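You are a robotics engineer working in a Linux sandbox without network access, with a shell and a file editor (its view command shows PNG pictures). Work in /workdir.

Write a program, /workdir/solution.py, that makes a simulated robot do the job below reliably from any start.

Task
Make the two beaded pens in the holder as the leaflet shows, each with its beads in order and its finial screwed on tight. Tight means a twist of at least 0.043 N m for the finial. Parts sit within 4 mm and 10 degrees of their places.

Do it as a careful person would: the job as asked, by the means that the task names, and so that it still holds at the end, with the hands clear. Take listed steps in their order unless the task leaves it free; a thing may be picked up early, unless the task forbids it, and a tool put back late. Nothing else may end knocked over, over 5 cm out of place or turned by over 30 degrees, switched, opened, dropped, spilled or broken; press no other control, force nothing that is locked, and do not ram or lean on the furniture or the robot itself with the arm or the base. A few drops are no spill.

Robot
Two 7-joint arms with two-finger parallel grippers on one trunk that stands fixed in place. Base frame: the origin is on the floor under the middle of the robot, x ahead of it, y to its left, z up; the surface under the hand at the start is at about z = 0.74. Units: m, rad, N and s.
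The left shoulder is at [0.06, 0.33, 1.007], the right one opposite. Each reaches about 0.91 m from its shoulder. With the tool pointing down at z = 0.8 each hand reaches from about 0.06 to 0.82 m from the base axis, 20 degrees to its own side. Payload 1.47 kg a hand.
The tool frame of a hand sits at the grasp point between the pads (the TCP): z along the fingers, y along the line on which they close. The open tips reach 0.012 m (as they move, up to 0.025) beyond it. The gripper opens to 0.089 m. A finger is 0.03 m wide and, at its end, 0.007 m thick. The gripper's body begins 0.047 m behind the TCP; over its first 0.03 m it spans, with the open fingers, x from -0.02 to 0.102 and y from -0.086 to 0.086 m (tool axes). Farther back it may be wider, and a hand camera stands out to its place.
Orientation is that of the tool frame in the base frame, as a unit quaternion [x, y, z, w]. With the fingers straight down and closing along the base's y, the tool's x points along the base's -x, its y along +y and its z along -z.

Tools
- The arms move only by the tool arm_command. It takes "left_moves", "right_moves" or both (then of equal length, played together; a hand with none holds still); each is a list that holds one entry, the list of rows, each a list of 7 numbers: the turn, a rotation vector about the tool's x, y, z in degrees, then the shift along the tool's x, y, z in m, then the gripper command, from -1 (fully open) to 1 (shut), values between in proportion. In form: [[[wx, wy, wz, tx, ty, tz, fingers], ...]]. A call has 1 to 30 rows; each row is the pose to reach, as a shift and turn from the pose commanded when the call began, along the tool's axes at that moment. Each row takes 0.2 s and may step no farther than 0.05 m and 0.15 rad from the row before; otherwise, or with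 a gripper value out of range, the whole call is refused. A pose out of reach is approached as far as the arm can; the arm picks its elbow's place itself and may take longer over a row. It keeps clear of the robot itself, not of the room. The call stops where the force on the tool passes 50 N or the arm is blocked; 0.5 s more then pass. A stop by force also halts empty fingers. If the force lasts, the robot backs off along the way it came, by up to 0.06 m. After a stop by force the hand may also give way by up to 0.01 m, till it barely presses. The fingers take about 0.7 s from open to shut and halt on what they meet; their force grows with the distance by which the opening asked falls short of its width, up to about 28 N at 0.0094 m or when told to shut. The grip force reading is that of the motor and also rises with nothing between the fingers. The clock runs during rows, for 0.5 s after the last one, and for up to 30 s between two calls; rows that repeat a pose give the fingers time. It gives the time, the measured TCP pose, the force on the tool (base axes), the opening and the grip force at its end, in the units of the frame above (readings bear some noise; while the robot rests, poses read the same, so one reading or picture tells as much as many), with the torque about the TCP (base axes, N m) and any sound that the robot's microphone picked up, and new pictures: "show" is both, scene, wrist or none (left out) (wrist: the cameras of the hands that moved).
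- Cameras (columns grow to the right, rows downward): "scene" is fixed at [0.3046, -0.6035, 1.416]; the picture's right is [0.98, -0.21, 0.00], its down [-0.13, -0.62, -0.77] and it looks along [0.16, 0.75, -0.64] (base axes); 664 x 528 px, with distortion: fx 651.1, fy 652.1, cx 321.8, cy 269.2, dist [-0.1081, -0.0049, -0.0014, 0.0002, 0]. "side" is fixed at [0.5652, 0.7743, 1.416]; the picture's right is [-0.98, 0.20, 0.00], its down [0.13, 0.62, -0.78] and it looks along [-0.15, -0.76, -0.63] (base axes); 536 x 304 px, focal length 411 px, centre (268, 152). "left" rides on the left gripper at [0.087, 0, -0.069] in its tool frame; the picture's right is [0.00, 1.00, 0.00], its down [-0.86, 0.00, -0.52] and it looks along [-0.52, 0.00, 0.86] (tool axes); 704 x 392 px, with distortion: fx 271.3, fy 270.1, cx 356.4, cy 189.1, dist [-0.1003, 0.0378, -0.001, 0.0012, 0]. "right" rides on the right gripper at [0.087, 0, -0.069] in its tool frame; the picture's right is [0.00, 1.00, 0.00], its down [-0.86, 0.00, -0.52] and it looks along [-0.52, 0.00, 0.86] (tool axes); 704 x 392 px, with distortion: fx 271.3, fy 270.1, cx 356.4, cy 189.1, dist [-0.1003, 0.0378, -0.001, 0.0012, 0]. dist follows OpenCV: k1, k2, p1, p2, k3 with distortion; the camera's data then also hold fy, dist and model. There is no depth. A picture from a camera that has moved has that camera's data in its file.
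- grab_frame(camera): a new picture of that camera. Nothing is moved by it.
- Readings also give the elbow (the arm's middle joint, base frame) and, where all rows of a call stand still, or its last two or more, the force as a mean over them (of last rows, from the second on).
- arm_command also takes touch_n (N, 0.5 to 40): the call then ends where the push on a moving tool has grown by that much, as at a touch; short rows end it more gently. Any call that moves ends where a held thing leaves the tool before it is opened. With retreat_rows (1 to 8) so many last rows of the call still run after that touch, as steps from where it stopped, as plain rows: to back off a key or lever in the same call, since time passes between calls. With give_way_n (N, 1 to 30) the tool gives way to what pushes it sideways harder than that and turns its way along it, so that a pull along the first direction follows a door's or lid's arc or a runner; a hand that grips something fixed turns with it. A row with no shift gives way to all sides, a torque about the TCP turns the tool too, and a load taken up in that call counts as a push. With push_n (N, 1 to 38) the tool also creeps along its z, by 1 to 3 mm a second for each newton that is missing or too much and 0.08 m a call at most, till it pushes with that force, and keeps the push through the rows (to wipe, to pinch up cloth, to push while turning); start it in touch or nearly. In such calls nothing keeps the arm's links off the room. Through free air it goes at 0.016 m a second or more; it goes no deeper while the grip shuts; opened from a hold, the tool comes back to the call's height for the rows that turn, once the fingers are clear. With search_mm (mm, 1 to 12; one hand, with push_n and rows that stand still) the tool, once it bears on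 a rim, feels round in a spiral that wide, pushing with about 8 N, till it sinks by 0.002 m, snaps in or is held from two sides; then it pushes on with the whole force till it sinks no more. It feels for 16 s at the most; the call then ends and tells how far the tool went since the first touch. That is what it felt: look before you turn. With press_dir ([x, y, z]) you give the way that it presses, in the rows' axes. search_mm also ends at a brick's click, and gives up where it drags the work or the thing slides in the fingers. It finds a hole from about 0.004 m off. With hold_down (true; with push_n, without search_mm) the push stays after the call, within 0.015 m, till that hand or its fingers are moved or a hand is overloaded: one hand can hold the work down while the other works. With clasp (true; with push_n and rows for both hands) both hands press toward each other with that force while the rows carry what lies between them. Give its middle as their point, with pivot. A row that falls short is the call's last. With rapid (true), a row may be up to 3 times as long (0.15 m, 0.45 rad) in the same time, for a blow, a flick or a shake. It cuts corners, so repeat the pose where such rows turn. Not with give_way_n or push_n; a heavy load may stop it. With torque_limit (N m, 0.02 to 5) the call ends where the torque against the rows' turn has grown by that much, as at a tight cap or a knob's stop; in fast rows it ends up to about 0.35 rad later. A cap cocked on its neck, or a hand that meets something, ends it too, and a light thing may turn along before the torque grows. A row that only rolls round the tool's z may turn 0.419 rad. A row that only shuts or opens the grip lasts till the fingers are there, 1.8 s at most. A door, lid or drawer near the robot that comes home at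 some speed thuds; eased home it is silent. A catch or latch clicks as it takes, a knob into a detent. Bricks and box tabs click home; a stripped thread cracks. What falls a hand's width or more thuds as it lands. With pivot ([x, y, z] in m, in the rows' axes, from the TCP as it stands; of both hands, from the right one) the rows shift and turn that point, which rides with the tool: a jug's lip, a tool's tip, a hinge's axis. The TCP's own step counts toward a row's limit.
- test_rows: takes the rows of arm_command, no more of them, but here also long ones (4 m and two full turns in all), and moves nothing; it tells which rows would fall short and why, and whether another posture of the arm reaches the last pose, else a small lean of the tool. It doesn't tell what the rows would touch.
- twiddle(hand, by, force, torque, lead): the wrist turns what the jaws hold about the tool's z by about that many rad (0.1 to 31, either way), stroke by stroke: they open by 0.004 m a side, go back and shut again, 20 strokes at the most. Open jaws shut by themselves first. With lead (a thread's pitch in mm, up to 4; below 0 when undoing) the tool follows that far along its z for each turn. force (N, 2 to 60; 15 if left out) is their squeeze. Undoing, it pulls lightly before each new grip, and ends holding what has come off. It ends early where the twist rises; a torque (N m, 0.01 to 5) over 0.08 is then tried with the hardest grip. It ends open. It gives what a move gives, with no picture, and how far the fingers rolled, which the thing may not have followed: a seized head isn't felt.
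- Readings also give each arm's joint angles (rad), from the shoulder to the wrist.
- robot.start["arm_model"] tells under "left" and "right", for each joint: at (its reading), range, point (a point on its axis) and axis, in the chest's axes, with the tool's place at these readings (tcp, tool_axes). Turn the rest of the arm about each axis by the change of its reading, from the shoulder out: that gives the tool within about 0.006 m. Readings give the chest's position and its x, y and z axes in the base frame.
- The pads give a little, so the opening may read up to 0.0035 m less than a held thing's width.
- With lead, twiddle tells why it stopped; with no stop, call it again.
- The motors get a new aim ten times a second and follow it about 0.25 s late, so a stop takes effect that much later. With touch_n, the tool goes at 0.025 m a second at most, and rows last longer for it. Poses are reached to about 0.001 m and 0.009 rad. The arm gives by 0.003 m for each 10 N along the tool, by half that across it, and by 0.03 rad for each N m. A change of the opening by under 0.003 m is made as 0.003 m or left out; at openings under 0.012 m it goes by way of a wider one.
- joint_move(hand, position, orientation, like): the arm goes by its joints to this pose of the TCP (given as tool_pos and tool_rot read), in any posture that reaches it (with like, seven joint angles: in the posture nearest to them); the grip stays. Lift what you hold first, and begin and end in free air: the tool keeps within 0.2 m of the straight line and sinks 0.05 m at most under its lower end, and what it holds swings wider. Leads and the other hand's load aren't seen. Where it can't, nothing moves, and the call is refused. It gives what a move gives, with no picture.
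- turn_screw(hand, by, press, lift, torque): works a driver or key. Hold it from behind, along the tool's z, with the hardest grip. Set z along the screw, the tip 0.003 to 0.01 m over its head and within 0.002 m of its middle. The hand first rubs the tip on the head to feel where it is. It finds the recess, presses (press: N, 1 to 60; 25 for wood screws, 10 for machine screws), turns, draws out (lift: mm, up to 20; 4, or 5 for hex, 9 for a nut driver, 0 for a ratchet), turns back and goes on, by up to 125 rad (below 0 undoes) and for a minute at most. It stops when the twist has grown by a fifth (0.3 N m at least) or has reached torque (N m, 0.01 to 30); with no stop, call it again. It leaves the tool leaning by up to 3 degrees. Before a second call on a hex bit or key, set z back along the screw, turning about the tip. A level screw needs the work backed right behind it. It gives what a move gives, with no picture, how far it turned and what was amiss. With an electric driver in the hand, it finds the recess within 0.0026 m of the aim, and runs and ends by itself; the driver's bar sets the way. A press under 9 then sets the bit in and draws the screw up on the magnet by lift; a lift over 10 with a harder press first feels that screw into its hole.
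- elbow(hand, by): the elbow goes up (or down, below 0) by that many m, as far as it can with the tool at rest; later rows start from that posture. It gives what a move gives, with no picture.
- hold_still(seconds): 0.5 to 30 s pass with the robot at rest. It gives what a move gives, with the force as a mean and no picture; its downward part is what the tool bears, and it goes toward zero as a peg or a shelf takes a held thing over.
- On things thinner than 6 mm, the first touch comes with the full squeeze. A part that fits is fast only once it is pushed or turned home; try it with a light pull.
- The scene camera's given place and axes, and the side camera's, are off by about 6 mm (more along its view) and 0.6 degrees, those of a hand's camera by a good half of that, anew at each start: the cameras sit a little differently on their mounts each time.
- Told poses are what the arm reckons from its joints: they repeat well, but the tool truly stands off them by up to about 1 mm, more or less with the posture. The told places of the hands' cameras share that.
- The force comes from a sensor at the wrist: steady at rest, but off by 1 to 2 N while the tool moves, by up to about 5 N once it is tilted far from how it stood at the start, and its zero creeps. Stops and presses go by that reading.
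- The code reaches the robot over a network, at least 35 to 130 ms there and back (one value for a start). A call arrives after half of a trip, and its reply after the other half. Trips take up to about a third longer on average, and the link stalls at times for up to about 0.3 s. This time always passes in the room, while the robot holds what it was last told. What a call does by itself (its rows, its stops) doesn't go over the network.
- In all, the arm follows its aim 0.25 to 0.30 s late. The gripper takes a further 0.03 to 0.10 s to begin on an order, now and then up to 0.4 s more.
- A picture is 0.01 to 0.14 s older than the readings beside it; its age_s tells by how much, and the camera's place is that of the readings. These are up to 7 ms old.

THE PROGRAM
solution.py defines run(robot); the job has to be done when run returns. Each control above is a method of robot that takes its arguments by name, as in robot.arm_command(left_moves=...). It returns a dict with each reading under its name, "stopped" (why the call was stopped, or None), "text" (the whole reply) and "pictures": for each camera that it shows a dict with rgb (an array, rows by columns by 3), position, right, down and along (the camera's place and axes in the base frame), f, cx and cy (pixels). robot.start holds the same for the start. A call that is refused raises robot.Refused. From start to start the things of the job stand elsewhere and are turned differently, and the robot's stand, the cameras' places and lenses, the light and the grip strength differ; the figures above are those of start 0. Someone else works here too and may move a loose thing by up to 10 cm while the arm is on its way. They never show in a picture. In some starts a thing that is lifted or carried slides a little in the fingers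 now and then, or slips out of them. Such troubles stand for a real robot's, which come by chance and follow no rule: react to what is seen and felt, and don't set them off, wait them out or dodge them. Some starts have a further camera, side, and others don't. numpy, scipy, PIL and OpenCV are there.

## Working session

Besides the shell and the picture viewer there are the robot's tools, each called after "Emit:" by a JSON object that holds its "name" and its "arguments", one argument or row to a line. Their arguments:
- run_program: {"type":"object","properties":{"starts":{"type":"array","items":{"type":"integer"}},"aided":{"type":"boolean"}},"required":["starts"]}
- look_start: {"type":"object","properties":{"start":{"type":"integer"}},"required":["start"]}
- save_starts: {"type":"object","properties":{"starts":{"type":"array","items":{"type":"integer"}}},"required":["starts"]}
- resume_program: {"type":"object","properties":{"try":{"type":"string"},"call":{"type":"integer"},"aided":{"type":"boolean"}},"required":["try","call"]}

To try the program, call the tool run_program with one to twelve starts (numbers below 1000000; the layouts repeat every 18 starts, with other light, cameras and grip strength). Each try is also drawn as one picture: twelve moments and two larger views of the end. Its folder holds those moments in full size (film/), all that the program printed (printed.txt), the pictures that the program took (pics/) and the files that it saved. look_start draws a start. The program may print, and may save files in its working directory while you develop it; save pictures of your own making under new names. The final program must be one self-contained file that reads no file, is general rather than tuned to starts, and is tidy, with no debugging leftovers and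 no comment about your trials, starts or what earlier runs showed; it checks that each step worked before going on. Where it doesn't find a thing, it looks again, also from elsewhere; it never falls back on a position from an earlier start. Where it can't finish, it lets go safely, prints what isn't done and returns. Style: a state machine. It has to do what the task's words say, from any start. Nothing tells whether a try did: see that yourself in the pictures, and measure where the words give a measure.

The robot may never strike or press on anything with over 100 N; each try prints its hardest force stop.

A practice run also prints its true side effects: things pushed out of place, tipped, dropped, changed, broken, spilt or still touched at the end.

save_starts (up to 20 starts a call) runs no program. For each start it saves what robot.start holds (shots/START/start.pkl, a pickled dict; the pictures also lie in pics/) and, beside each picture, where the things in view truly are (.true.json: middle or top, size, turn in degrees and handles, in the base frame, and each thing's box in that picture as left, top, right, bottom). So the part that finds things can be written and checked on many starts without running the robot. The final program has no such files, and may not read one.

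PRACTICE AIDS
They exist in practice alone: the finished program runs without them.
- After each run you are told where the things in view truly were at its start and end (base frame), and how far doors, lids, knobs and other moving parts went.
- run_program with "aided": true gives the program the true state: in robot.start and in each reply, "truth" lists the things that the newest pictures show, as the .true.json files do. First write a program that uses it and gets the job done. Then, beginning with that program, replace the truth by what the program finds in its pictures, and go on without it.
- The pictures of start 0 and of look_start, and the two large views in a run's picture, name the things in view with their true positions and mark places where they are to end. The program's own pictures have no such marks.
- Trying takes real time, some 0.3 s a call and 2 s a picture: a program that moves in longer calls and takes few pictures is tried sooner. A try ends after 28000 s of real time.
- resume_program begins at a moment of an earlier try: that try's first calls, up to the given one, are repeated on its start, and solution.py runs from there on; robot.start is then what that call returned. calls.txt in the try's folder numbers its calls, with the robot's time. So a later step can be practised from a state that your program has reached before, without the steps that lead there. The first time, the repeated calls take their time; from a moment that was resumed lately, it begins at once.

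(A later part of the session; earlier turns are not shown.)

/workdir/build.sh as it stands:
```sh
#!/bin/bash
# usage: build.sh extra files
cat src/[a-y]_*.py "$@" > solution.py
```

```bash
cd /workdir && ./build.sh && wc -l src/*.py solution.py && cat src/a_base.py src/c_holder.py
```

```text
   150 src/a_base.py
   387 src/b_arm.py
   151 src/c_holder.py
    60 src/d_leaflet.py
   144 src/e_parts.py
   319 src/f_seeing.py
   145 src/f_seeing2.py
   260 src/g_grasps.py
   415 src/h_job.py
  2031 solution.py
  4062 total
"""Makes the two beaded pens of the leaflet.

The hands' cameras find the holder, the leaflet's board and the parts. The parts are then mounted one by one in the order
of the leaflet's steps: the pens go into the holder, the beads onto the rods, and the finials are screwed on to a torque.
Each part is looked at before it is taken, felt into its place and looked at again there. One that lies awkwardly is first
put down elsewhere, and one that has moved or fallen is searched for. The state machine is Job, at the end of this file.
"""
import math
from dataclasses import dataclass, field
from enum import Enum, auto
from itertools import chain, islice

import cv2
import numpy as np
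from scipy import ndimage
from scipy.optimize import least_squares
from scipy.spatial.transform import Rotation

MM = 0.001
DEG = math.pi / 180
UP = np.array([0.0, 0.0, 1.0])
TABLE = 0.74


# ---------------------------------------------------------------- geometry

def unit(v):
    v = np.asarray(v, float)
    return v / np.maximum(np.linalg.norm(v, axis=-1, keepdims=True), 1e-12)


def turn(rotvec):
    return cv2.Rodrigues(np.asarray(rotvec, float))[0]


def rotvec(rot):
    return Rotation.from_matrix(rot).as_rotvec()


def about_z(angle):
    c, s = math.cos(angle), math.sin(angle)
    return np.array([[c, -s, 0], [s, c, 0], [0, 0, 1.0]])


def about_y(angle):
    c, s = math.cos(angle), math.sin(angle)
    return np.array([[c, 0, s], [0, 1.0, 0], [-s, 0, c]])


def heading(angle):
    return np.array([math.cos(angle), math.sin(angle), 0.0])


def bearing(vector):
    return math.atan2(vector[1], vector[0])


def wrap(angle, period=2 * math.pi):
    return (angle + period / 2) % period - period / 2


def tool_rot(yaw, pitch=0.0):
    """Fingers down; yaw 0 has the camera on the robot's side, pitch swings the fingers toward the camera's side."""
    return about_z(yaw) @ np.diag([-1.0, 1.0, -1.0]) @ about_y(pitch)


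def ring(radius, z, count=24, phase=0.0):
    a = phase + 2 * math.pi * np.arange(count) / count
    return np.stack([radius * np.cos(a), radius * np.sin(a), np.full(count, z)], 1)


def box_corners(low, high):
    return np.array([[x, y, z] for x in (low[0], high[0]) for y in (low[1], high[1]) for z in (low[2], high[2])], float)


@dataclass
class Pose:
    p: np.ndarray
    r: np.ndarray = field(default_factory=lambda: np.eye(3))

    def __matmul__(self, other):
        return Pose(self.p + self.r @ other.p, self.r @ other.r)

    def apply(self, points):
        return np.asarray(points, float) @ self.r.T + self.p

    def inverse(self):
        return Pose(-self.r.T @ self.p, self.r.T)

    def shifted(self, offset):
        return Pose(self.p + offset, self.r)

    def toward(self, other, share):
        return Pose(self.p + share * (other.p - self.p), self.r @ turn(share * rotvec(self.r.T @ other.r)))


# ---------------------------------------------------------------- cameras

class View:
    """A picture with its camera; mount is the camera's true pose in its told frame (shift, rotation vector)."""

    def __init__(self, picture, mount=None):
        self.rgb = np.asarray(picture["rgb"])[:, :, :3].astype(np.float32)
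        axes = np.stack([picture["right"], picture["down"], picture["along"]], 1).astype(float)
        left, _, right = np.linalg.svd(axes)
        self.told = Pose(np.array(picture["position"], float), left @ right)
        self.focal = np.array([picture["f"], picture.get("fy", picture["f"])], float)
        self.centre = np.array([picture["cx"], picture["cy"]], float)
        self.dist = np.array(picture.get("dist", [0.0] * 5), float)
        self.hidden = np.zeros(self.rgb.shape[:2], np.float32)
        self.slopes = None
        self.set_mount(np.zeros(6) if mount is None else mount)

    def set_mount(self, mount):
        self.pose = self.told @ Pose(np.asarray(mount[:3]), turn(mount[3:]))

    def project(self, points):
        local = (np.asarray(points, float) - self.pose.p) @ self.pose.r
        depth = np.maximum(local[..., 2], 0.005)
        x, y = local[..., 0] / depth, local[..., 1] / depth
        k1, k2, p1, p2, k3 = self.dist
        rr = np.minimum(x * x + y * y, 3.0)
        gain = 1 + rr * (k1 + rr * (k2 + rr * k3))
        u = x * gain + 2 * p1 * x * y + p2 * (rr + 2 * x * x)
        v = y * gain + p1 * (rr + 2 * y * y) + 2 * p2 * x * y
        return np.stack([u, v], -1) * self.focal + self.centre

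    def rays(self, pixels):
        pixels = np.asarray(pixels, float)
        normal = ((pixels - self.centre) / self.focal).reshape(-1, 1, 2)
        flat = cv2.undistortPointsIter(normal, np.eye(3), self.dist, None, None, (cv2.TERM_CRITERIA_COUNT, 20, 0))
        local = np.concatenate([flat.reshape(pixels.shape), np.ones(pixels.shape[:-1] + (1,))], -1)
        return unit(local @ self.pose.r.T)

    def sample(self, pixels, image=None, border=0.0):
        image = self.rgb if image is None else image
        at = np.asarray(pixels, np.float32)
        grid = at.reshape(-1, at.shape[-2], 2) if at.ndim > 1 else at.reshape(1, 1, 2)
        out = cv2.remap(image, grid, None, cv2.INTER_LINEAR, borderMode=cv2.BORDER_CONSTANT, borderValue=[border] * 3)
        return out.reshape(at.shape[:-1] + image.shape[2:])

    def sees(self, pixels):
        return self.sample(pixels, self.hidden, border=1.0) < 0.05

    def hide(self, points, grow=2):
        """Marks the convex body through these points as an obstruction."""
        outline = cv2.convexHull(np.round(self.project(points)).astype(np.int32))
        cv2.fillConvexPoly(self.hidden, outline, 1.0)
        if grow:
            cv2.polylines(self.hidden, [outline], True, 1.0, 2 * grow)


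# ---------------------------------------------------------------- fitting models to edges

def loop_samples(view, loop, step, trim):
    """Points along a convex loop as (ends, share), with their pixels and outward normals."""
    corners = view.project(loop)
    ends, shares = [], []
    for i in range(len(loop)):
        j = (i + 1) % len(loop)
        length = max(np.linalg.norm(corners[j] - corners[i]), 1e-6)
        count = max(int((length - 2 * trim) / step), 1)
        margin = min(trim / length, 0.4)
        ends += [(i, j)] * count
        shares += list(margin + (1 - 2 * margin) * (np.arange(count) + 0.5) / count)
    ends, shares = np.array(ends), np.array(shares)[:, None]
    points = between(loop, ends, shares)
    pixels = view.project(points)
    along = unit(view.project(points + 0.01 * (loop[ends[:, 1]] - loop[ends[:, 0]])) - pixels)
    normals = np.stack([along[:, 1], -along[:, 0]], 1)
    normals *= np.sign(((pixels - corners.mean(0)) * normals).sum(1))[:, None]
    return ends, shares, pixels, normals


def between(points, ends, shares):
    return points[ends[:, 0]] * (1 - shares) + points[ends[:, 1]] * shares


def silhouette(view, points):
    return cv2.convexHull(view.project(points).astype(np.float32), returnPoints=False).ravel()


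def steepest_fall(view, feature, pixels, normals, reach):
    """Along each normal: where the feature falls most steeply, and how steeply."""
    steps = np.arange(-reach - 2, reach + 2.01, 0.5)
    profile = view.sample(pixels[:, None] + normals[:, None] * steps[:, None], feature)
    fall = -2 * ndimage.gaussian_filter1d(profile, 1.5, axis=1, order=1)[:, 3:-3]
    best = fall.argmax(1)
    at, rows = np.clip(best, 1, fall.shape[1] - 2), np.arange(len(pixels))
    before, peak, after = fall[rows, at - 1], fall[rows, at], fall[rows, at + 1]
    offset = steps[3:-3][at] + 0.5 * np.clip(0.5 * (before - after) / np.minimum(before - 2 * peak + after, -1e-6), -1, 1)
    return offset, np.where(best == at, peak, 0)


class EdgeSet:
    """Edges found in a view along one loop of a model's points."""

    def __init__(self, view, points, loop, feature, reach, step):
        ends, shares, pixels, normals = loop_samples(view, points[loop], step, 2.0)
        offset, steepness = steepest_fall(view, feature, pixels, normals, reach)
        found = pixels + normals * offset[:, None]
        visible = view.sees(pixels) & view.sees(found + 1.5 * normals) & view.sees(found - 1.5 * normals)
        keep = visible & (steepness > 3)
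        self.view, self.visible = view, int(visible.sum())
        self.ends, self.shares, self.found, self.normals = loop[ends][keep], shares[keep], found[keep], normals[keep]

    def errors(self, points):
        return ((self.view.project(between(points, self.ends, self.shares)) - self.found) * self.normals).sum(1)

    def agreeing(self, points):
        return int((np.abs(self.errors(points)) < 1.2).sum())


def level_grid(centre, half_x, half_y, cell, z):
    xs = centre[0] + np.arange(-half_x, half_x, cell)
    ys = centre[1] + np.arange(-half_y, half_y, cell)
    return np.stack(np.broadcast_arrays(xs[:, None], ys[None, :], z), -1)


# ---------------------------------------------------------------- the holder

HOLDER_WIDTH, HOLDER_LENGTH, HOLDER_HEIGHT = 0.044, 0.140, 0.056
HOLE_SPACING, HOLE_WIDTH = 0.080, 0.0115
HOLDER_BOX = box_corners([-HOLDER_WIDTH / 2, -HOLDER_LENGTH / 2, 0], [HOLDER_WIDTH / 2, HOLDER_LENGTH / 2, HOLDER_HEIGHT])
HOLES = {"right": np.array([0, -HOLE_SPACING / 2, HOLDER_HEIGHT]), "left": np.array([0, HOLE_SPACING / 2, HOLDER_HEIGHT])}
HOLE_RIM = HOLE_WIDTH / 2 * np.array([[-1, -1, 0], [1, -1, 0], [1, 1, 0], [-1, 1, 0]])
HOLDER_POINTS = np.vstack([HOLDER_BOX] + [middle + HOLE_RIM for middle in HOLES.values()])


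def upright_pose(x, y, z, yaw):
    return Pose(np.array([x, y, z], float), about_z(yaw))


def yaw_of(pose):
    return math.atan2(pose.r[1, 0], pose.r[0, 0])


def woodiness(view):
    """How much warmer than the table each pixel is, from 0 to 1."""
    red, green, blue = np.moveaxis(np.log(cv2.GaussianBlur(view.rgb, (0, 0), 1.0) + 12), 2, 0)
    table = view.project(level_grid([0.5, -0.05], 0.15, 0.3, 0.02, TABLE))
    usual = np.median(view.sample(table, red - blue)[view.sees(table)])
    return np.clip((red - blue - usual - 0.2) / 0.25, 0, 1) * (green > blue)


def find_holder(views):
    """The holder's rough pose, from where the views agree on a wooden top of its size, and how well they agree."""
    cell = 0.003
    grid = level_grid([0.57, -0.05], 0.33, 0.5, cell, TABLE + HOLDER_HEIGHT)
    votes, seen = np.zeros(grid.shape[:2], np.float32), np.full(grid.shape[:2], 0.3, np.float32)
    for view in views:
        pixels = view.project(grid)
        visible = view.sees(pixels)
        votes += view.sample(pixels, woodiness(view).astype(np.float32)) * visible
        seen += visible
    votes = (votes / seen) ** 2
    offsets = np.stack(np.broadcast_arrays(np.arange(-40, 41)[:, None], np.arange(-40, 41)[None, :], 0), -1) * cell
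    best = (-1.0, None)
    for yaw in np.arange(-45, 46, 3) * DEG:
        local = np.abs(offsets @ about_z(yaw))
        beyond = np.maximum(local[..., 0] - HOLDER_WIDTH / 2, local[..., 1] - HOLDER_LENGTH / 2)
        inside, around = beyond < 0, (beyond > 0.003) & (beyond < 0.025)
        match = cv2.filter2D(votes, -1, (inside / inside.sum() - around / around.sum()).astype(np.float32))
        at = np.unravel_index(match.argmax(), match.shape)
        if match[at] > best[0]:
            best = (float(match[at]), upright_pose(*grid[at][:2], TABLE, yaw))
    return best[1], best[0]


def holder_edges(view, holder, reach):
    """The holder's outline, looked for within so many pixels; once that is close, its holes too."""
    points = holder.apply(HOLDER_POINTS)
    warmth = view.rgb[..., 0] - view.rgb[..., 2]
    edges = [EdgeSet(view, points, silhouette(view, points[:8]), warmth, reach, step=5)]
    if reach < 7:
        dark = -view.rgb.mean(2)
        edges += [EdgeSet(view, points, first + np.arange(4), dark, reach, step=1.5) for first in (8, 12)]
    return edges


def fit_holder(views, holder):
    """From one hand's views: the holder's pose, the camera's mount, and the share of the edges that agree with both."""
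    x = np.concatenate([holder.p, [yaw_of(holder)], np.zeros(6)])

    def place(values):
        for view in views:
            view.set_mount(values[4:])
        return upright_pose(*values[:4])

    def errors(values):
        points = place(values).apply(HOLDER_POINTS)
        priors = [np.full(25, (values[2] - TABLE) / 0.002), values[4:7] / 0.004, values[7:] / 0.008]
        return np.concatenate([edge.errors(points) for edge in edges] + priors)

    for reach in (14, 10, 6, 4, 3, 2):
        pose = place(x)
        edges = [edge for view in views for edge in holder_edges(view, pose, reach)]
        x = least_squares(errors, x, loss="soft_l1", f_scale=0.5, x_scale=1e-3, max_nfev=12).x
    points = place(x).apply(HOLDER_POINTS)
    share = sum(edge.agreeing(points) for edge in edges) / max(sum(edge.visible for edge in edges), 50)
    return upright_pose(*x[:4]), x[4:], share
```

```bash
cd /workdir && cat src/b_arm.py
```

```text
# ---------------------------------------------------------------- the arms

FULL_OPENING = 0.089
TIP = 0.025            # reach of the fingertips beyond the TCP at small openings
WRIST_ROLL = 2.7       # usable roll of the wrist to either side
CAMERA = Pose(np.array([0.0869, 0.0, -0.0694]), np.array([[0, -0.8558, -0.5173], [1, 0, 0], [0, -0.5173, 0.8558]]))


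class Kinematics:
    def __init__(self, model, chest):
        self.at = np.array(model["at"], float)
        self.limits = np.array(model["range"], float)
        self.points = chest.apply(model["point"])
        self.axes = unit(np.array(model["axis"], float) @ chest.r.T)
        left, _, right = np.linalg.svd(np.array(model["tool_axes"], float).T)
        self.tool = chest @ Pose(np.array(model["tcp"], float), left @ right)
        self.shoulder = self.points[0]

    def forward(self, joints):
        """The tool's pose, a point on each joint's axis, and the axes."""
        rot, shift = np.eye(3), np.zeros(3)
        points, axes = np.empty((7, 3)), np.empty((7, 3))
        for i in range(7):
            points[i], axes[i] = rot @ self.points[i] + shift, rot @ self.axes[i]
            rot = rot @ turn(self.axes[i] * (joints[i] - self.at[i]))
            shift = points[i] - rot @ self.points[i]
        return Pose(rot @ self.tool.p + shift, rot @ self.tool.r), points, axes

    def solve(self, goal, joints, rounds=8):
        """Least joint motion to the goal, as the controller does it; None where that fails."""
        joints = np.array(joints, float)
        for _ in range(rounds):
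            pose, points, axes = self.forward(joints)
            error = np.concatenate([goal.p - pose.p, 0.3 * cv2.Rodrigues(goal.r @ pose.r.T)[0].ravel()])
            if error @ error < 1e-6:
                inside = np.all(joints > self.limits[:, 0] + 0.08) and np.all(joints < self.limits[:, 1] - 0.08)
                return joints if inside and joints[3] > 0.62 else None
            jacobian = np.vstack([np.cross(axes, pose.p - points).T, 0.3 * axes.T])
            step = jacobian.T @ np.linalg.solve(jacobian @ jacobian.T + 1e-4 * np.eye(6), error)
            joints += step * min(1.0, 0.4 / max(np.abs(step).max(), 1e-9))
        return None


@dataclass
class Stance:
    """Where a hand stands; the line on which its fingers close is always level."""
    p: np.ndarray
    yaw: float
    pitch: float = 0.0

    @property
    def pose(self):
        return Pose(self.p, tool_rot(self.yaw, self.pitch))

    def shifted(self, offset):
        return Stance(self.p + offset, self.yaw, self.pitch)

    def toward(self, other, share):
        return Stance(self.p + share * (other.p - self.p), self.yaw + share * (other.yaw - self.yaw),
                      self.pitch + share * (other.pitch - self.pitch))

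    def steps_to(self, other, stride=0.035, swing=0.13):
        angle = math.hypot(other.yaw - self.yaw, other.pitch - self.pitch)
        count = max(1, math.ceil(np.linalg.norm(other.p - self.p) / stride), math.ceil(angle / swing))
        return [self.toward(other, (i + 1) / count) for i in range(count)]

    @staticmethod
    def placing(tool_point, at, yaw, pitch=0.0):
        """The stance that brings a point of the tool frame to a place."""
        return Stance(at - tool_rot(yaw, pitch) @ np.asarray(tool_point, float), yaw, pitch)

    @staticmethod
    def of(pose):
        yaw = math.atan2(-pose.r[0, 1], pose.r[1, 1])
        fingers = about_z(-yaw) @ pose.r[:, 2]
        return Stance(pose.p, yaw, math.atan2(-fingers[0], -fingers[2]))


def tip_reach(opening):
    """How far the fingertips stand beyond the TCP; they swing on links of 55 mm."""
    return TIP - 0.055 + math.sqrt(0.055 ** 2 - (opening / 2 - 0.009) ** 2)


def gripper_boxes(opening):
    """The hand as boxes (low and high corners) in its tool frame."""
    half, tip = opening / 2, tip_reach(opening)
    boxes = []
    for sign in (-1, 1):
        for inner, outer, back, front in ((0, 0.008, 0.019, 0), (0, 0.016, 0.036, 0.019), (0, 0.028, 0.075, 0.036)):
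            ys = sorted([sign * (half + inner), sign * (half + outer)])
            boxes.append([[-0.016, ys[0], tip - back], [0.016, ys[1], tip - front]])
    wide = 0.05 + 0.41 * opening
    boxes += [[[-0.016, -wide, -0.09], [0.016, wide, -0.028]],
              [[-0.028, -0.052, -0.08], [0.028, 0.052, -0.047]],
              [[-0.04, -0.052, -0.2], [0.04, 0.052, -0.08]],
              [[-0.066, -0.026, -0.13], [-0.03, 0.026, -0.075]],
              [[0.066, -0.024, -0.108], [0.106, 0.024, -0.056]],
              [[0.03, -0.012, -0.135], [0.08, 0.012, -0.085]]]
    return np.array(boxes)


def outside_by(points, low, high):
    return np.sqrt((np.maximum(np.maximum(low - points, points - high), 0) ** 2).sum(-1))


def balls_at(points, radius):
    points = np.asarray(points, float).reshape(-1, 3)
    return np.column_stack([points, np.broadcast_to(radius, len(points))])


class Block:
    """A box in its own frame, with small balls along its edges."""

    def __init__(self, pose, low, high, spacing):
        self.pose, self.low, self.high = pose, np.array(low, float), np.array(high, float)
        self.corners = pose.apply(box_corners(low, high))
        edges = [(self.corners[i], self.corners[i | bit]) for i in range(8) for bit in (1, 2, 4) if not i & bit]
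        points = [np.linspace(a, b, 2 + int(np.linalg.norm(b - a) / spacing)) for a, b in edges]
        self.edges = balls_at(np.vstack(points), spacing / 8)

    def gap_to(self, balls):
        return float((outside_by((balls[:, :3] - self.pose.p) @ self.pose.r, self.low, self.high) - balls[:, 3]).min())


class Obstacles:
    """What stands on the table, as blocks and balls (x, y, z, radius)."""

    def __init__(self, blocks=(), balls=()):
        self.blocks = list(blocks)
        self.balls = np.vstack([np.zeros((0, 4)), *balls])
        self.with_edges = np.vstack([self.balls] + [block.edges for block in self.blocks])

    def gap_to_hand(self, pose, opening):
        boxes = gripper_boxes(opening)
        corners = balls_at(pose.apply(np.where(box_corners([0] * 3, [1] * 3), boxes[:, None, 1], boxes[:, None, 0])), -1e-4)
        gaps = [0.05] + [block.gap_to(corners) - 2e-4 for block in self.blocks]
        local = (self.with_edges[:, :3] - pose.p) @ pose.r
        near = outside_by(local, boxes[:, 0].min(0), boxes[:, 1].max(0)) < 0.04
        if near.any():
            gaps.append((outside_by(local[near, None], boxes[:, 0], boxes[:, 1]).min(1) - self.with_edges[near, 3]).min())
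        return float(min(gaps))

    def gap_to_balls(self, balls):
        if not len(balls):
            return 0.05
        apart = np.linalg.norm(self.balls[:, None, :3] - balls[None, :, :3], axis=2) - self.balls[:, 3:] - balls[None, :, 3]
        return min([float(apart.min(initial=0.05))] + [block.gap_to(balls) for block in self.blocks])

    def gap_to_arm(self, pose, points):
        flange = pose.apply([0, 0, -0.2])
        links = [points[3] + t * (points[5] - points[3]) for t in (0, 0.25, 0.5, 0.75, 1)] + [flange, pose.apply([0, 0, -0.25])]
        balls = balls_at(links, [0.065, 0.06, 0.06, 0.06, 0.065, 0.045, 0.05])
        return min(self.gap_to_balls(balls), float((balls[:, 2] - balls[:, 3]).min()) - TABLE - 0.01)

    def hide_from(self, eye, target, radius):
        """Whether something stands in the line of sight."""
        shares = np.linspace(0.02 / np.linalg.norm(eye - target), 1, 40)[:, None]
        return self.gap_to_balls(balls_at(target + shares * (eye - target), radius * (1 - shares[:, 0]))) <= 0


@dataclass
class Bulk:
    """How wide a hand is open, and what it carries, as balls in its tool frame."""
    opening: float
    load: np.ndarray = field(default_factory=lambda: np.zeros((0, 4)))

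    @property
    def cruising_height(self):
        return 1.06 if len(self.load) > 1 else 1.0


def lowest_of_hand(pose, opening):
    boxes = gripper_boxes(opening)
    return pose.p[2] + float(np.minimum(boxes[:, 0] * pose.r[2], boxes[:, 1] * pose.r[2]).sum(1).min())


def with_hand(view, opening):
    """Adds the tool's pose to a hand camera's view and marks the fingers in it."""
    view.hidden[:] = 0
    view.tool = view.told @ CAMERA.inverse()
    for (low, high), grow in zip(gripper_boxes(opening), (2, 4, 4) * 2):
        view.hide(view.tool.apply(box_corners(low, high)), grow)
    view.hide(view.tool.apply(box_corners([-0.016, -0.07, -0.06], [0.016, 0.07, -0.03])))
    return view


class Trouble(Exception):
    """A step did not go as planned."""


class Arm:
    def __init__(self, robot, name):
        start = robot.start
        self.robot, self.name = robot, name
        self.side = 1 if name == "right" else -1
        chest = Pose(np.array(start["chest position"], float), np.array(start["chest axes"], float).T)
        self.kinematics = Kinematics(start["arm_model"][name], chest)
        self.mount = np.zeros(6)
        self.holder = None
        self.asked_opening = FULL_OPENING
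        self.load = np.zeros((0, 4))
        self.read(start)
        self.aim = self.pose

    # -- readings

    def read(self, reply):
        name = self.name
        self.reply = reply
        self.pose = Pose(np.array(reply[name + "_tool_pos"], float), Rotation.from_quat(reply[name + "_tool_rot"]).as_matrix())
        self.joints = np.array(reply[name + "_joint angles"], float)
        self.force = np.array(reply[name + "_ft_force"], float)
        self.opening = float(reply[name + "_grip_width"])
        self.stopped = reply["stopped"]

    @property
    def stance(self):
        return Stance.of(self.aim)

    def look(self):
        view = View(self.robot.grab_frame(camera=self.name)["pictures"][self.name], self.mount)
        return with_hand(view, self.opening)

    # -- moves

    def follow(self, poses, opening=None, **options):
        """Runs through the poses, one a row; False where a touch that was asked for ended it."""
        if opening is not None:
            self.asked_opening = opening
        fingers = float(np.clip(1 - 2 * self.asked_opening / FULL_OPENING, -1, 1))
        for first in range(0, len(poses), 30):
            chunk = poses[first:first + 30]
            steps = [self.aim.inverse() @ pose for pose in chunk]
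            rows = [[*map(float, rotvec(step.r) / DEG), *map(float, step.p), fingers] for step in steps]
            self.read(self.robot.arm_command(**{self.name + "_moves": [rows]}, **options))
            if not self.arrived(chunk[-1], np.linalg.norm(steps[-1].p) > 0.004 and not options):
                if self.stopped and "touch_n" in options and not self.lost_load:
                    return False
                raise Trouble(f"the {self.name} hand did not arrive ({self.stopped or 'it fell short'})")
        return True

    def arrived(self, goal, unloaded):
        """Keeps track of the commanded pose, which the readings follow only in small steps."""
        astray = np.linalg.norm(self.pose.p - goal.p) > 0.005 or np.linalg.norm(rotvec(self.pose.r.T @ goal.r)) > 0.04
        if self.stopped or astray:
            self.aim = self.pose
            return False
        self.aim = goal.toward(self.pose, 0.25) if unloaded else goal
        return True

    @property
    def lost_load(self):
        return self.asked_opening == 0 and (self.opening < 0.006 or "left the tool" in (self.stopped or ""))

    def move(self, *stances, opening=None, stride=0.035, **options):
        here = self.stance
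        offset = (stances[0].yaw - here.yaw) - wrap(stances[0].yaw - here.yaw)
        here = Stance(here.p, here.yaw + offset, here.pitch)
        poses = []
        for stance in stances:
            poses += [step.pose for step in here.steps_to(stance, stride)]
            here = stance
        return self.follow(poses, opening, **options)

    def set_opening(self, opening):
        return self.follow([self.aim], opening)

    # -- planning

    def roll(self, stance):
        """The wrist's roll from its middle, where the camera faces away from the shoulder."""
        return wrap(stance.yaw - bearing(stance.p - self.kinematics.shoulder) - math.pi)

    def posture(self, stance):
        """Joints that reach the stance with the elbow up and the wrist well bent, or None."""
        wrist = stance.pose.apply([0, 0, -0.25])
        offset = wrist - self.kinematics.shoulder
        azimuth = bearing(offset)
        roll = wrap(stance.yaw - azimuth - math.pi)
        if np.linalg.norm(offset) > 0.73 or abs(roll) > WRIST_ROLL:
            return None
        joints = [self.side * azimuth, 0.5, 0, 1.7, 0, 1.0, -self.side * roll]
        for pitch in np.linspace(0, stance.pitch, 1 + math.ceil(abs(stance.pitch) / 0.3)):
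            joints = self.kinematics.solve(Stance.placing([0, 0, -0.25], wrist, stance.yaw, pitch).pose, joints, rounds=20)
            if joints is None:
                return None
        return joints if joints[5] > 0.28 else None

    def clear_at(self, pose, joints, obstacles, bulk, margin):
        load = balls_at(pose.apply(bulk.load[:, :3]), bulk.load[:, 3])
        return (lowest_of_hand(pose, bulk.opening) >= TABLE + margin and np.all(load[:, 2] - load[:, 3] >= TABLE + margin)
                and obstacles.gap_to_hand(pose, bulk.opening) >= margin and obstacles.gap_to_balls(load) >= margin
                and obstacles.gap_to_arm(pose, self.kinematics.forward(joints)[1]) >= 0.005)

    def trace(self, stances, joints, obstacles, bulk):
        """The joints at the end of the way through the stances, or None where it is out of reach or not clear."""
        first, last = stances[0].p, stances[-1].p
        for before, after in zip(stances, stances[1:]):
            for step in before.steps_to(after, 0.015, 0.13):
                from_end = min(np.linalg.norm(step.p - first), np.linalg.norm(step.p - last))
                previous, joints = joints, self.kinematics.solve(step.pose, joints)
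                if joints is None or np.abs(joints - previous).max() > 0.3:
                    return None
                if not self.clear_at(step.pose, joints, obstacles, bulk, min(0.015, 0.0005 + 0.15 * from_end)):
                    return None
        return joints

    def drawn_in(self, stance, z):
        """The stance lifted to a height, and drawn toward the shoulder as far as the reach asks."""
        high = Stance(np.array([stance.p[0], stance.p[1], max(z, stance.p[2])]), stance.yaw, stance.pitch)
        wrist = high.pose.apply([0, 0, -0.25]) - self.kinematics.shoulder
        beyond = np.linalg.norm(wrist[:2]) - 0.07 - math.sqrt(max(0.62 ** 2 - wrist[2] ** 2, 0.01))
        return high.shifted(-unit(wrist * [1, 1, 0]) * max(beyond, 0))

    def ways(self, start, end):
        """Ways from one stance to another, the plainest first."""
        yield [start, end]
        for z in (0.87, 0.96, 1.03):
            up, down = self.drawn_in(start, z), self.drawn_in(end, z)
            yield from ([start, up, end], [start, down, end], [start, up, down, end])
        for z in (0.96, 1.03):
            for pitches in ((start.pitch, end.pitch), (0.0, 0.0)):
                out, back = (stance.shifted(-0.06 * stance.pose.r[:, 2]) for stance in (start, end))
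                up, down = (self.drawn_in(Stance(stance.p, stance.yaw, pitch), z) for stance, pitch in zip((out, back), pitches))
                yield [start, out, self.drawn_in(out, z), up, down, self.drawn_in(back, z), back, end]

    def plan(self, goal, obstacles, bulk, start=None, joints=None):
        """Stances that lead to the goal through free air and the joints there, or None."""
        start = self.stance if start is None else start
        joints = self.joints if joints is None else joints
        nearest = start.yaw + wrap(goal.yaw - start.yaw)
        yaws = sorted((nearest + k * 2 * math.pi for k in (-1, 0, 1)),
                      key=lambda yaw: abs(joints[6] - self.side * (yaw - start.yaw)))[:2]
        for yaw in yaws:
            if abs(joints[6] - self.side * (yaw - start.yaw)) > 4.4:
                continue
            for way in self.ways(start, Stance(goal.p, yaw, goal.pitch)):
                arrival = self.trace(way, joints, obstacles, bulk)
                if arrival is not None:
                    return way, arrival
        return None

    def way_down(self, goal, obstacles, bulk):
        """A stance high over the goal from which it can be reached, with its joints; None where there is none."""
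        joints = self.posture(goal)
        if joints is None or not self.clear_at(goal.pose, joints, obstacles, bulk, 0.001):
            return None
        for high in (self.drawn_in(goal, bulk.cruising_height), self.drawn_in(Stance(goal.p, goal.yaw), bulk.cruising_height)):
            joints = self.posture(high)
            if joints is not None and self.plan(goal, obstacles, bulk, high, joints) is not None:
                return high, joints
        return None

    def travel(self, goal, obstacles, opening=None):
        """Goes to the goal through free air."""
        bulk = Bulk(max(opening or 0, self.opening), self.load)
        plan = self.plan(goal, obstacles, bulk)
        wanted = self.posture(goal)
        if plan is None or (wanted is not None and np.abs(plan[1] - wanted).max() > 1.0):
            self.change_posture(goal, obstacles, bulk)
            plan = self.plan(goal, obstacles, bulk)
        if plan is None:
            raise Trouble(f"there is no clear way for the {self.name} hand")
        self.move(*plan[0], opening=opening)

    def change_posture(self, goal, obstacles, bulk):
        """Rises, then swings by the joints to stand high over the goal with the elbow up."""
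        high, wanted = self.way_down(goal, obstacles, bulk) or (None, None)
        here = self.stance
        rises = [self.drawn_in(here, bulk.cruising_height), self.drawn_in(Stance(here.p, here.yaw), bulk.cruising_height),
                 here.shifted(0.1 * UP), here.shifted(0.05 * UP), here]
        for above in rises if high else ():
            rise = self.plan(above, obstacles, bulk)
            if rise is None or not all(self.clear_at(self.kinematics.forward(joints)[0], joints, obstacles, bulk, 0.025)
                                       for joints in np.linspace(rise[1], wanted, 30)):
                continue
            self.move(*rise[0])
            try:
                self.read(self.robot.joint_move(hand=self.name, position=high.p.tolist(), like=wanted.tolist(),
                                                orientation=Rotation.from_matrix(high.pose.r).as_quat().tolist()))
            except self.robot.Refused:
                continue
            if not self.arrived(high.pose, True) and self.stopped:
                raise Trouble(f"the {self.name} hand did not arrive ({self.stopped})")
            return
```

```bash
cd /workdir && cat src/h_job.py
```

```text
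# ---------------------------------------------------------------- the job

FINIAL_PITCH = 0.0008
FIRST_TURN = 1.2                       # made before the fingers first let go of a finial
RUN_DOWN_TORQUE, FINAL_TORQUE = 0.08, 0.1
LEAST_ROLL, MOST_ROLL = 24, 75         # a finial meets its stop after about six turns
MOST_SIDE_FORCE = 1.9                  # on a bead that has the rod in its hole
MOST_TRIES, MOST_SETBACKS = 16, 14     # for one part
SURVEY_TARGETS = {"left": [(0.40, 0.27), (0.64, 0.27), (0.64, 0.05), (0.40, 0.05)],
                  "right": [(0.40, -0.36), (0.66, -0.36), (0.64, -0.14), (0.40, -0.14)]}
# Views of the holder that fix a camera's mount: roll of the wrist, distance, pitch, and the holder's place in the picture.
CALIBRATION_VIEWS = [(-125, 0.17, 0, (0, -0.05)), (-60, 0.26, 0, (0.35, -0.15)), (10, 0.17, 10, (-0.2, -0.05)),
                     (70, 0.24, 15, (-0.3, -0.2)), (130, 0.19, -10, (0.2, -0.1))]
# Offsets at which a part is tried in turn, away from the hand's camera and across.
FEELING = 0.002 * np.array([(0, 0), (1, 0), (-1, 0), (0, 0), (0, 1), (0, -1),
                            (2, 0), (-2, 0), (1, 1), (-1, -1), (1, -1), (-1, 1)])


class State(Enum):
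    FIND_HOLDER = auto()
    CALIBRATE = auto()
    CHOOSE = auto()
    SEARCH = auto()
    LOCATE = auto()
    INSPECT = auto()
    PICK = auto()
    SET_ASIDE = auto()
    ALIGN = auto()
    INSERT = auto()
    THREAD = auto()
    START_FINIAL = auto()
    TIGHTEN = auto()
    VERIFY = auto()
    RECOVER = auto()
    FINISH = auto()
    DONE = auto()


class Job:
    """A state machine; each state is the method of its name and gives the next state."""

    def __init__(self, robot):
        self.robot = robot
        self.arms = [Arm(robot, "left"), Arm(robot, "right")]
        self.bench = Bench()
        self.planner = Planner(self.bench, self.arms)
        self.eyes = Eyes(self.bench)
        self.surveyed = False
        self.setbacks = 0
        self.arm = self.arms[1]  # the arm at work; the other one is parked
        self.part = None         # the part being dealt with
        self.doubted = None      # where a part last seemed to have moved as the hand came over it
        self.grasp = None        # how it was taken
        self.held = None         # its pose in the tool's frame
        self.aside = None        # where it is to be put down instead of being mounted
        self.target = None       # the stance that has it at the mouth of its hole, or at its rod's top
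        self.misses = 0          # how often it has failed to enter there
        self.way_out = None      # the stance to go back to while the hand is close to things
        self.rolled = 0.0        # how far a finial has been screwed on
        self.tight = False

    def run(self):
        state = State.FIND_HOLDER
        while state is not State.DONE:
            try:
                state = getattr(self, state.name.lower())()
            except Exception as trouble:
                print(f"{self.part or 'survey'}, {state.name.lower().replace('_', ' ')}: {trouble}")
                self.setbacks += 1
                if state is State.FINISH:
                    state = State.DONE
                else:
                    state = State.RECOVER if self.setbacks <= MOST_SETBACKS + 3 else State.FINISH
        undone = [str(part) for part in self.bench.loose()]
        print("Not done: " + ", ".join(undone) if undone else "Both pens are made.")

    # -- shared moves

    def park(self):
        side = self.arm.side
        parked = Stance(np.array([0.32, -0.48 * side, 1.03]), -100 * DEG * side)
        self.arm.travel(parked, self.bench.obstacles(), LOOKING_OPENING)

    def use(self, arm):
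        if arm is not self.arm:
            self.park()
        self.arm = arm

    def look_at(self, target, distance, **options):
        """A hand camera's view of a point, or None where no hand can get one."""
        for arm, stance in self.planner.viewpoints(target, distance, self.arm, **options):
            self.use(arm)
            arm.travel(stance, self.bench.obstacles(), LOOKING_OPENING)
            return arm.look()
        return None

    def holds_part(self):
        widths = self.part.shape.width, self.grasp.pinch.width
        return min(widths) - 0.003 < self.arm.opening < max(widths) + 0.003

    def check_grip(self):
        if not self.holds_part():
            raise Trouble(f"the fingers stand at {self.arm.opening / MM:.1f} mm")

    def let_go(self, slack=0.012):
        self.arm.set_opening(self.part.shape.width + slack)
        self.arm.load, self.held = np.zeros((0, 4)), None

    def back_out(self):
        way_out, self.way_out = self.way_out, None
        if way_out is not None:
            self.arm.move(way_out)

    def lose(self, below):
        """The part has fallen to the table, probably near a point."""
        part = self.part
        part.pose, part.certainty, part.upset = part.resting(Pose(below)), 0.0, True

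    def missed(self, complaint):
        self.back_out()
        self.misses += 1
        if self.misses == len(FEELING):
            raise Trouble(complaint)
        return State.ALIGN

    def twist(self, angle, torque):
        """Screws the finial on; True where it has met that torque."""
        arm = self.arm
        arm.read(self.robot.twiddle(hand=arm.name, by=angle, force=20, torque=torque, lead=FINIAL_PITCH / MM))
        arm.aim, arm.asked_opening = arm.pose, arm.opening
        arm.load, self.held = np.zeros((0, 4)), None
        self.rolled += arm.reply["fingers rolled"]
        if arm.opening < FINIAL.width + 0.002:
            raise Trouble("the fingers no longer find it")
        return "twist" in (arm.stopped or "")

    # -- states

    def find_holder(self):
        start = self.robot.start
        views = [View(start["pictures"]["scene"])]
        views += [with_hand(View(start["pictures"][arm.name]), start[arm.name + "_grip_width"]) for arm in self.arms]
        holder, agreement = find_holder(views)
        for y in (-0.3, -0.15, 0.0):
            if agreement > 0.3 and not self.setbacks:
                break
            self.use(self.arms[1])
            self.arm.travel(Stance(np.array([0.42, y, 1.03]), 0.0, -15 * DEG), Obstacles(), LOOKING_OPENING)
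            views.append(self.arm.look())
            holder, agreement = find_holder(views)
        self.bench.set_fixtures(holder, find_leaflet(views, holder))
        return State.CALIBRATE

    def calibrate(self):
        """Each hand looks over its side of the table, and at the holder from several sides."""
        bench, views = self.bench, []
        for arm in self.arms:
            self.use(arm)
            wide = [self.look_at(np.array([x, y, TABLE + 0.07]), 0.21, arms=[arm]) for x, y in SURVEY_TARGETS[arm.name]]
            facing = bearing(bench.holder.p - arm.kinematics.shoulder) + math.pi
            top, close = bench.holder.apply(HOLDER_HEIGHT * UP), []
            for roll, distance, pitch, aside in CALIBRATION_VIEWS:
                stance = arm.drawn_in(viewing(top, facing - arm.side * roll * DEG, pitch * DEG, distance, aside), TABLE)
                if arm.way_down(stance, bench.obstacles(), Bulk(LOOKING_OPENING)):
                    arm.travel(stance, bench.obstacles(), LOOKING_OPENING)
                    close.append(arm.look())
            if len(close) < 3:
                raise Trouble("the holder cannot be looked at closely")
            arm.holder, arm.mount, share = fit_holder(close, find_holder(close)[0])
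            if share < 0.7:
                raise Trouble("the holder is not seen well enough")
            for view in filter(None, wide + close):
                view.set_mount(arm.mount)
                views.append(with_hand(view, LOOKING_OPENING))
            bench.set_fixtures(arm.holder, bench.leaflet)
        bench.set_fixtures(bench.holder, find_leaflet(views, bench.holder))
        self.eyes.survey(views)
        self.surveyed, self.setbacks = True, 0
        return State.CHOOSE

    def choose(self):
        """The leaflet's order holds; but first doubtful parts are looked at, and those that the pens would hem in are moved."""
        loose = self.bench.loose()
        if not loose:
            return State.FINISH
        early = []
        if loose[0].shape is BARREL:
            early = chain((part for part in loose if part.certainty < TURNED_UP and part.tries < 2),
                          (part for part in loose if part.tries < 4 and self.planner.hemmed_in(part)))
        self.part = next(iter(early), loose[0])
        self.part.tries += 1
        self.target, self.misses, self.rolled, self.tight = None, 0, 0.0, False
        if self.part.tries > MOST_TRIES or self.setbacks > MOST_SETBACKS:
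            return State.FINISH
        return State.LOCATE if self.part.certainty > 0 else State.SEARCH

    def search(self):
        """Looks over the table, beginning where the part was last."""
        part = self.part
        last = np.append((part.pose or self.bench.holder).p[:2], TABLE + 0.07)
        places = level_grid([0.62, 0.02], 0.28, 0.49, 0.14, last[2]).reshape(-1, 3)
        for place in [last, *sorted(places, key=lambda place: np.linalg.norm(place - last))]:
            view = self.look_at(place, 0.18)
            if view and part in self.eyes.scan(view, place, 0.15):
                return State.LOCATE
        self.eyes.mirages.clear()
        part.tries += MOST_TRIES // 3
        part.upset = True
        raise Trouble("it is nowhere to be seen")

    def locate(self):
        part = self.part
        before, middle = part.pose, part.pose.apply(part.shape.middle)
        view = self.look_at(middle, 0.2, turned_by=(0, 1.2, -1.2)[self.setbacks % 3])
        if view is None:
            raise Trouble("no hand can get a view of it")
        if part not in self.eyes.scan(view, middle, 0.12):
            if not part.confirmed:
                self.eyes.mirages.append(before.p)
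            part.certainty, part.confirmed = 0.0, False
            return State.CHOOSE
        part.confirmed = np.linalg.norm(part.pose.p - before.p) < 0.025
        part.certainty = max(part.certainty, TURNED_UP)
        if not part.confirmed:
            return State.CHOOSE
        return State.INSPECT if part.upset and part.shape is not BARREL else State.PICK

    def inspect(self):
        """A part that has fallen is looked at from all round, to tell which way up it lies."""
        part = self.part
        views = [self.arm.look()]
        views += [self.look_at(part.pose.p, 0.15, pitches=(-18, -5, 10), turned_by=roll) for roll in (-2, -1, 0, 1, 2)]
        sighting = examine([self.eyes.mask(view) for view in views if view], part, part.pose)
        if sighting is None or sighting.score < STILL_THERE:
            self.eyes.mirages.append(part.pose.p)
            part.certainty, part.confirmed = 0.0, False
            return State.CHOOSE
        part.pose, part.upset = sighting.pose, False
        return State.PICK

    def pick(self):
        part, bench = self.part, self.bench
        if part is not bench.loose()[0] and not self.planner.hemmed_in(part):
            return State.CHOOSE
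        grasp, self.aside = self.planner.way_to_take(part, part is bench.loose()[0], self.arm)
        self.use(grasp.arm)
        arm, pose = grasp.arm, part.pose
        arm.travel(grasp.above, bench.obstacles(), grasp.opening)
        self.eyes.scan(arm.look(), pose.apply(part.shape.middle), 0.07, tolerance=0.0045 if part.shape is BARREL else 0.003)
        changed = part.certainty == 0 or part.pose is not pose
        part.certainty = max(part.certainty, STILL_THERE)
        if changed and (self.doubted is None or np.linalg.norm(self.doubted - pose.p) > 0.004):
            self.doubted = pose.p
            return State.CHOOSE
        part.pose = pose
        self.planner.fumbled.append(grasp.stance)
        if grasp.gap(bench.obstacles(without=[part])) < 0.0005:
            return State.CHOOSE
        self.grasp, self.way_out, part.upset = grasp, grasp.above, True
        if not (arm.move(grasp.stance.toward(grasp.above, 0.35), touch_n=5) and arm.move(grasp.stance, stride=0.002, touch_n=4)):
            if arm.pose.p[2] > grasp.stance.p[2] + 0.002:
                raise Trouble("the fingers met something")
            arm.move(arm.stance.shifted(0.001 * UP))
        held = gripped(arm.pose.inverse() @ pose)
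        arm.set_opening(0)
        self.check_grip()
        self.held, arm.load, part.upset = held, part.balls(held), part.is_tipped(pose)
        self.back_out()
        self.check_grip()
        return State.SET_ASIDE if self.aside else State.ALIGN

    def set_aside(self):
        arm, part, there = self.arm, self.part, self.aside
        self.target = None
        arm.travel(there.above, self.bench.obstacles(without=[part]))
        self.check_grip()
        self.way_out = there.above
        arm.move(there.stance.toward(there.above, 0.3))
        arm.move(there.stance, stride=0.002, touch_n=3)
        part.pose = part.resting(there.stance.pose @ self.held)
        self.let_go()
        self.back_out()
        return State.CHOOSE

    def align(self):
        arm, part = self.arm, self.part
        stance = self.planner.delivery(part, arm, self.held)
        if stance is None:
            raise Trouble("it cannot be brought to its place")
        self.target = stance.shifted(-HOVER * UP)
        arm.travel(stance, self.bench.obstacles(without=[part]))
        self.check_grip()
        view = arm.look()
        held = self.eyes.in_hand(view, part, self.held, arm.holder)
        mouth = self.planner.mouth(part, arm)
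        if part.shape is not BARREL:
            mouth = self.eyes.rod_top(view, part, mouth, arm.holder)
        aim = mouth + about_z(stance.yaw) @ [*FEELING[self.misses], 0]
        self.target = Stance.placing(held.apply(entering_end(part)), aim, stance.yaw, upright_pitch(held))
        self.way_out = self.target.shifted(HOVER * UP)
        return {BARREL.name: State.INSERT, FINIAL.name: State.START_FINIAL}.get(part.shape.name, State.THREAD)

    def insert(self):
        arm, target = self.arm, self.target
        arm.move(target.shifted(0.008 * UP))
        arm.move(target.shifted(-PEN_ENTRY * UP), stride=0.002, touch_n=6)
        if arm.pose.p[2] > target.p[2] - PEN_CAUGHT:
            return self.missed("it does not go into the hole")
        self.let_go(0.018)
        self.way_out = arm.stance.shifted(-0.06 * arm.aim.r[:, 2])
        self.back_out()
        return State.VERIFY

    def thread(self):
        arm, target = self.arm, self.target
        arm.move(target.shifted(0.005 * UP))
        in_free_air = arm.force
        if not arm.move(target.shifted(-0.009 * UP), stride=0.001, touch_n=2.5):
            return self.missed("it does not go onto the rod")
        arm.move(target.shifted(-self.planner.depth(self.part) * UP), stride=0.004, touch_n=4)
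        if abs((arm.force - in_free_air) @ heading(target.yaw)) > MOST_SIDE_FORCE:
            return self.missed("it slides down beside the rod")
        self.let_go()
        self.back_out()
        return State.VERIFY

    def start_finial(self):
        """The finial is set on the rod, turned a little and lifted: where its thread has taken, the pen comes along."""
        arm = self.arm
        arm.move(self.target.shifted(0.003 * UP))
        if arm.move(self.target.shifted(-0.007 * UP), stride=0.001, touch_n=2):
            return self.missed("it does not meet the rod")
        low = arm.stance
        started = Stance.placing(self.held.p, low.pose.apply(self.held.p), low.yaw - FIRST_TURN)
        arm.move(started)
        before = arm.look()
        arm.move(started.shifted(0.014 * UP), stride=0.004)
        if not self.eyes.pen_follows(before, arm.look(), self.part, arm.holder):
            return self.missed("it does not take on the rod")
        arm.move(started.shifted(0.003 * UP), stride=0.004, touch_n=3)
        arm.move(started, stride=0.001, touch_n=3)
        self.target, self.rolled = low, FIRST_TURN
        return State.TIGHTEN

    def tighten(self):
        arm = self.arm
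        if self.held is None:
            arm.travel(self.target.shifted(HOVER * UP), self.bench.obstacles(without=[self.part]), FINIAL.width + 0.01)
        self.way_out = self.target.shifted(HOVER * UP)
        while not self.tight:
            if self.rolled > MOST_ROLL:
                self.rolled = LEAST_ROLL
                raise Trouble("it does not get tight")
            if self.held is None:
                arm.move(self.target.shifted(-min(self.rolled / (2 * math.pi), 6) * FINIAL_PITCH * UP))
            if self.twist(14, RUN_DOWN_TORQUE) and self.twist(2, FINAL_TORQUE):
                if self.rolled < LEAST_ROLL:
                    raise Trouble("it jams on the thread")
                self.tight = True
        self.way_out = arm.stance.shifted(0.025 * UP)
        self.back_out()
        return State.VERIFY

    def verify(self):
        arm, part = self.arm, self.part
        seat, released = self.bench.seat(part, arm.holder).p, arm.pose.p
        part.pose, part.certainty = self.bench.seat(part), 0.0
        if not self.eyes.is_mounted(arm.look(), part, arm.holder):
            view = self.look_at(seat, 0.16, arms=[arm], pitches=(0, -10), turned_by=1.0)
            if view is None or not self.eyes.is_mounted(view, part, arm.holder):
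                self.lose(released)
                self.target = None
                raise Trouble("it is not in its place")
        if part.shape is FINIAL and not self.tight:
            return State.TIGHTEN
        part.mounted, self.setbacks = True, 0
        self.planner.fumbled.clear()
        return State.CHOOSE

    def recover(self):
        """Gets clear of things; a part still held is put back where it was taken."""
        arm = self.arm
        if not self.surveyed:
            return State.FIND_HOLDER
        if self.held is not None:
            arm.set_opening(0)
            if self.holds_part():
                self.back_out()
                self.aside, self.part.upset = self.grasp, True
                return State.SET_ASIDE
            self.lose(arm.pose.apply(self.held.p))
        if self.way_out is not None:
            self.let_go()
        arm.load, self.held = np.zeros((0, 4)), None
        self.back_out()
        over_its_place = self.target is not None and np.linalg.norm((arm.pose.p - self.target.p)[:2]) < 0.02
        return State.VERIFY if over_its_place else State.CHOOSE

    def finish(self):
        """Whatever is still held is lowered until it touches, and let go."""
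        arm = self.arm
        if self.held is not None:
            above = arm.stance
            arm.move(above.shifted((self.grasp.stance.p[2] - above.p[2]) * UP), stride=0.005, touch_n=3)
            self.let_go()
            self.way_out = above
        self.back_out()
        self.park()
        return State.DONE


def run(robot):
    Job(robot).run()
```

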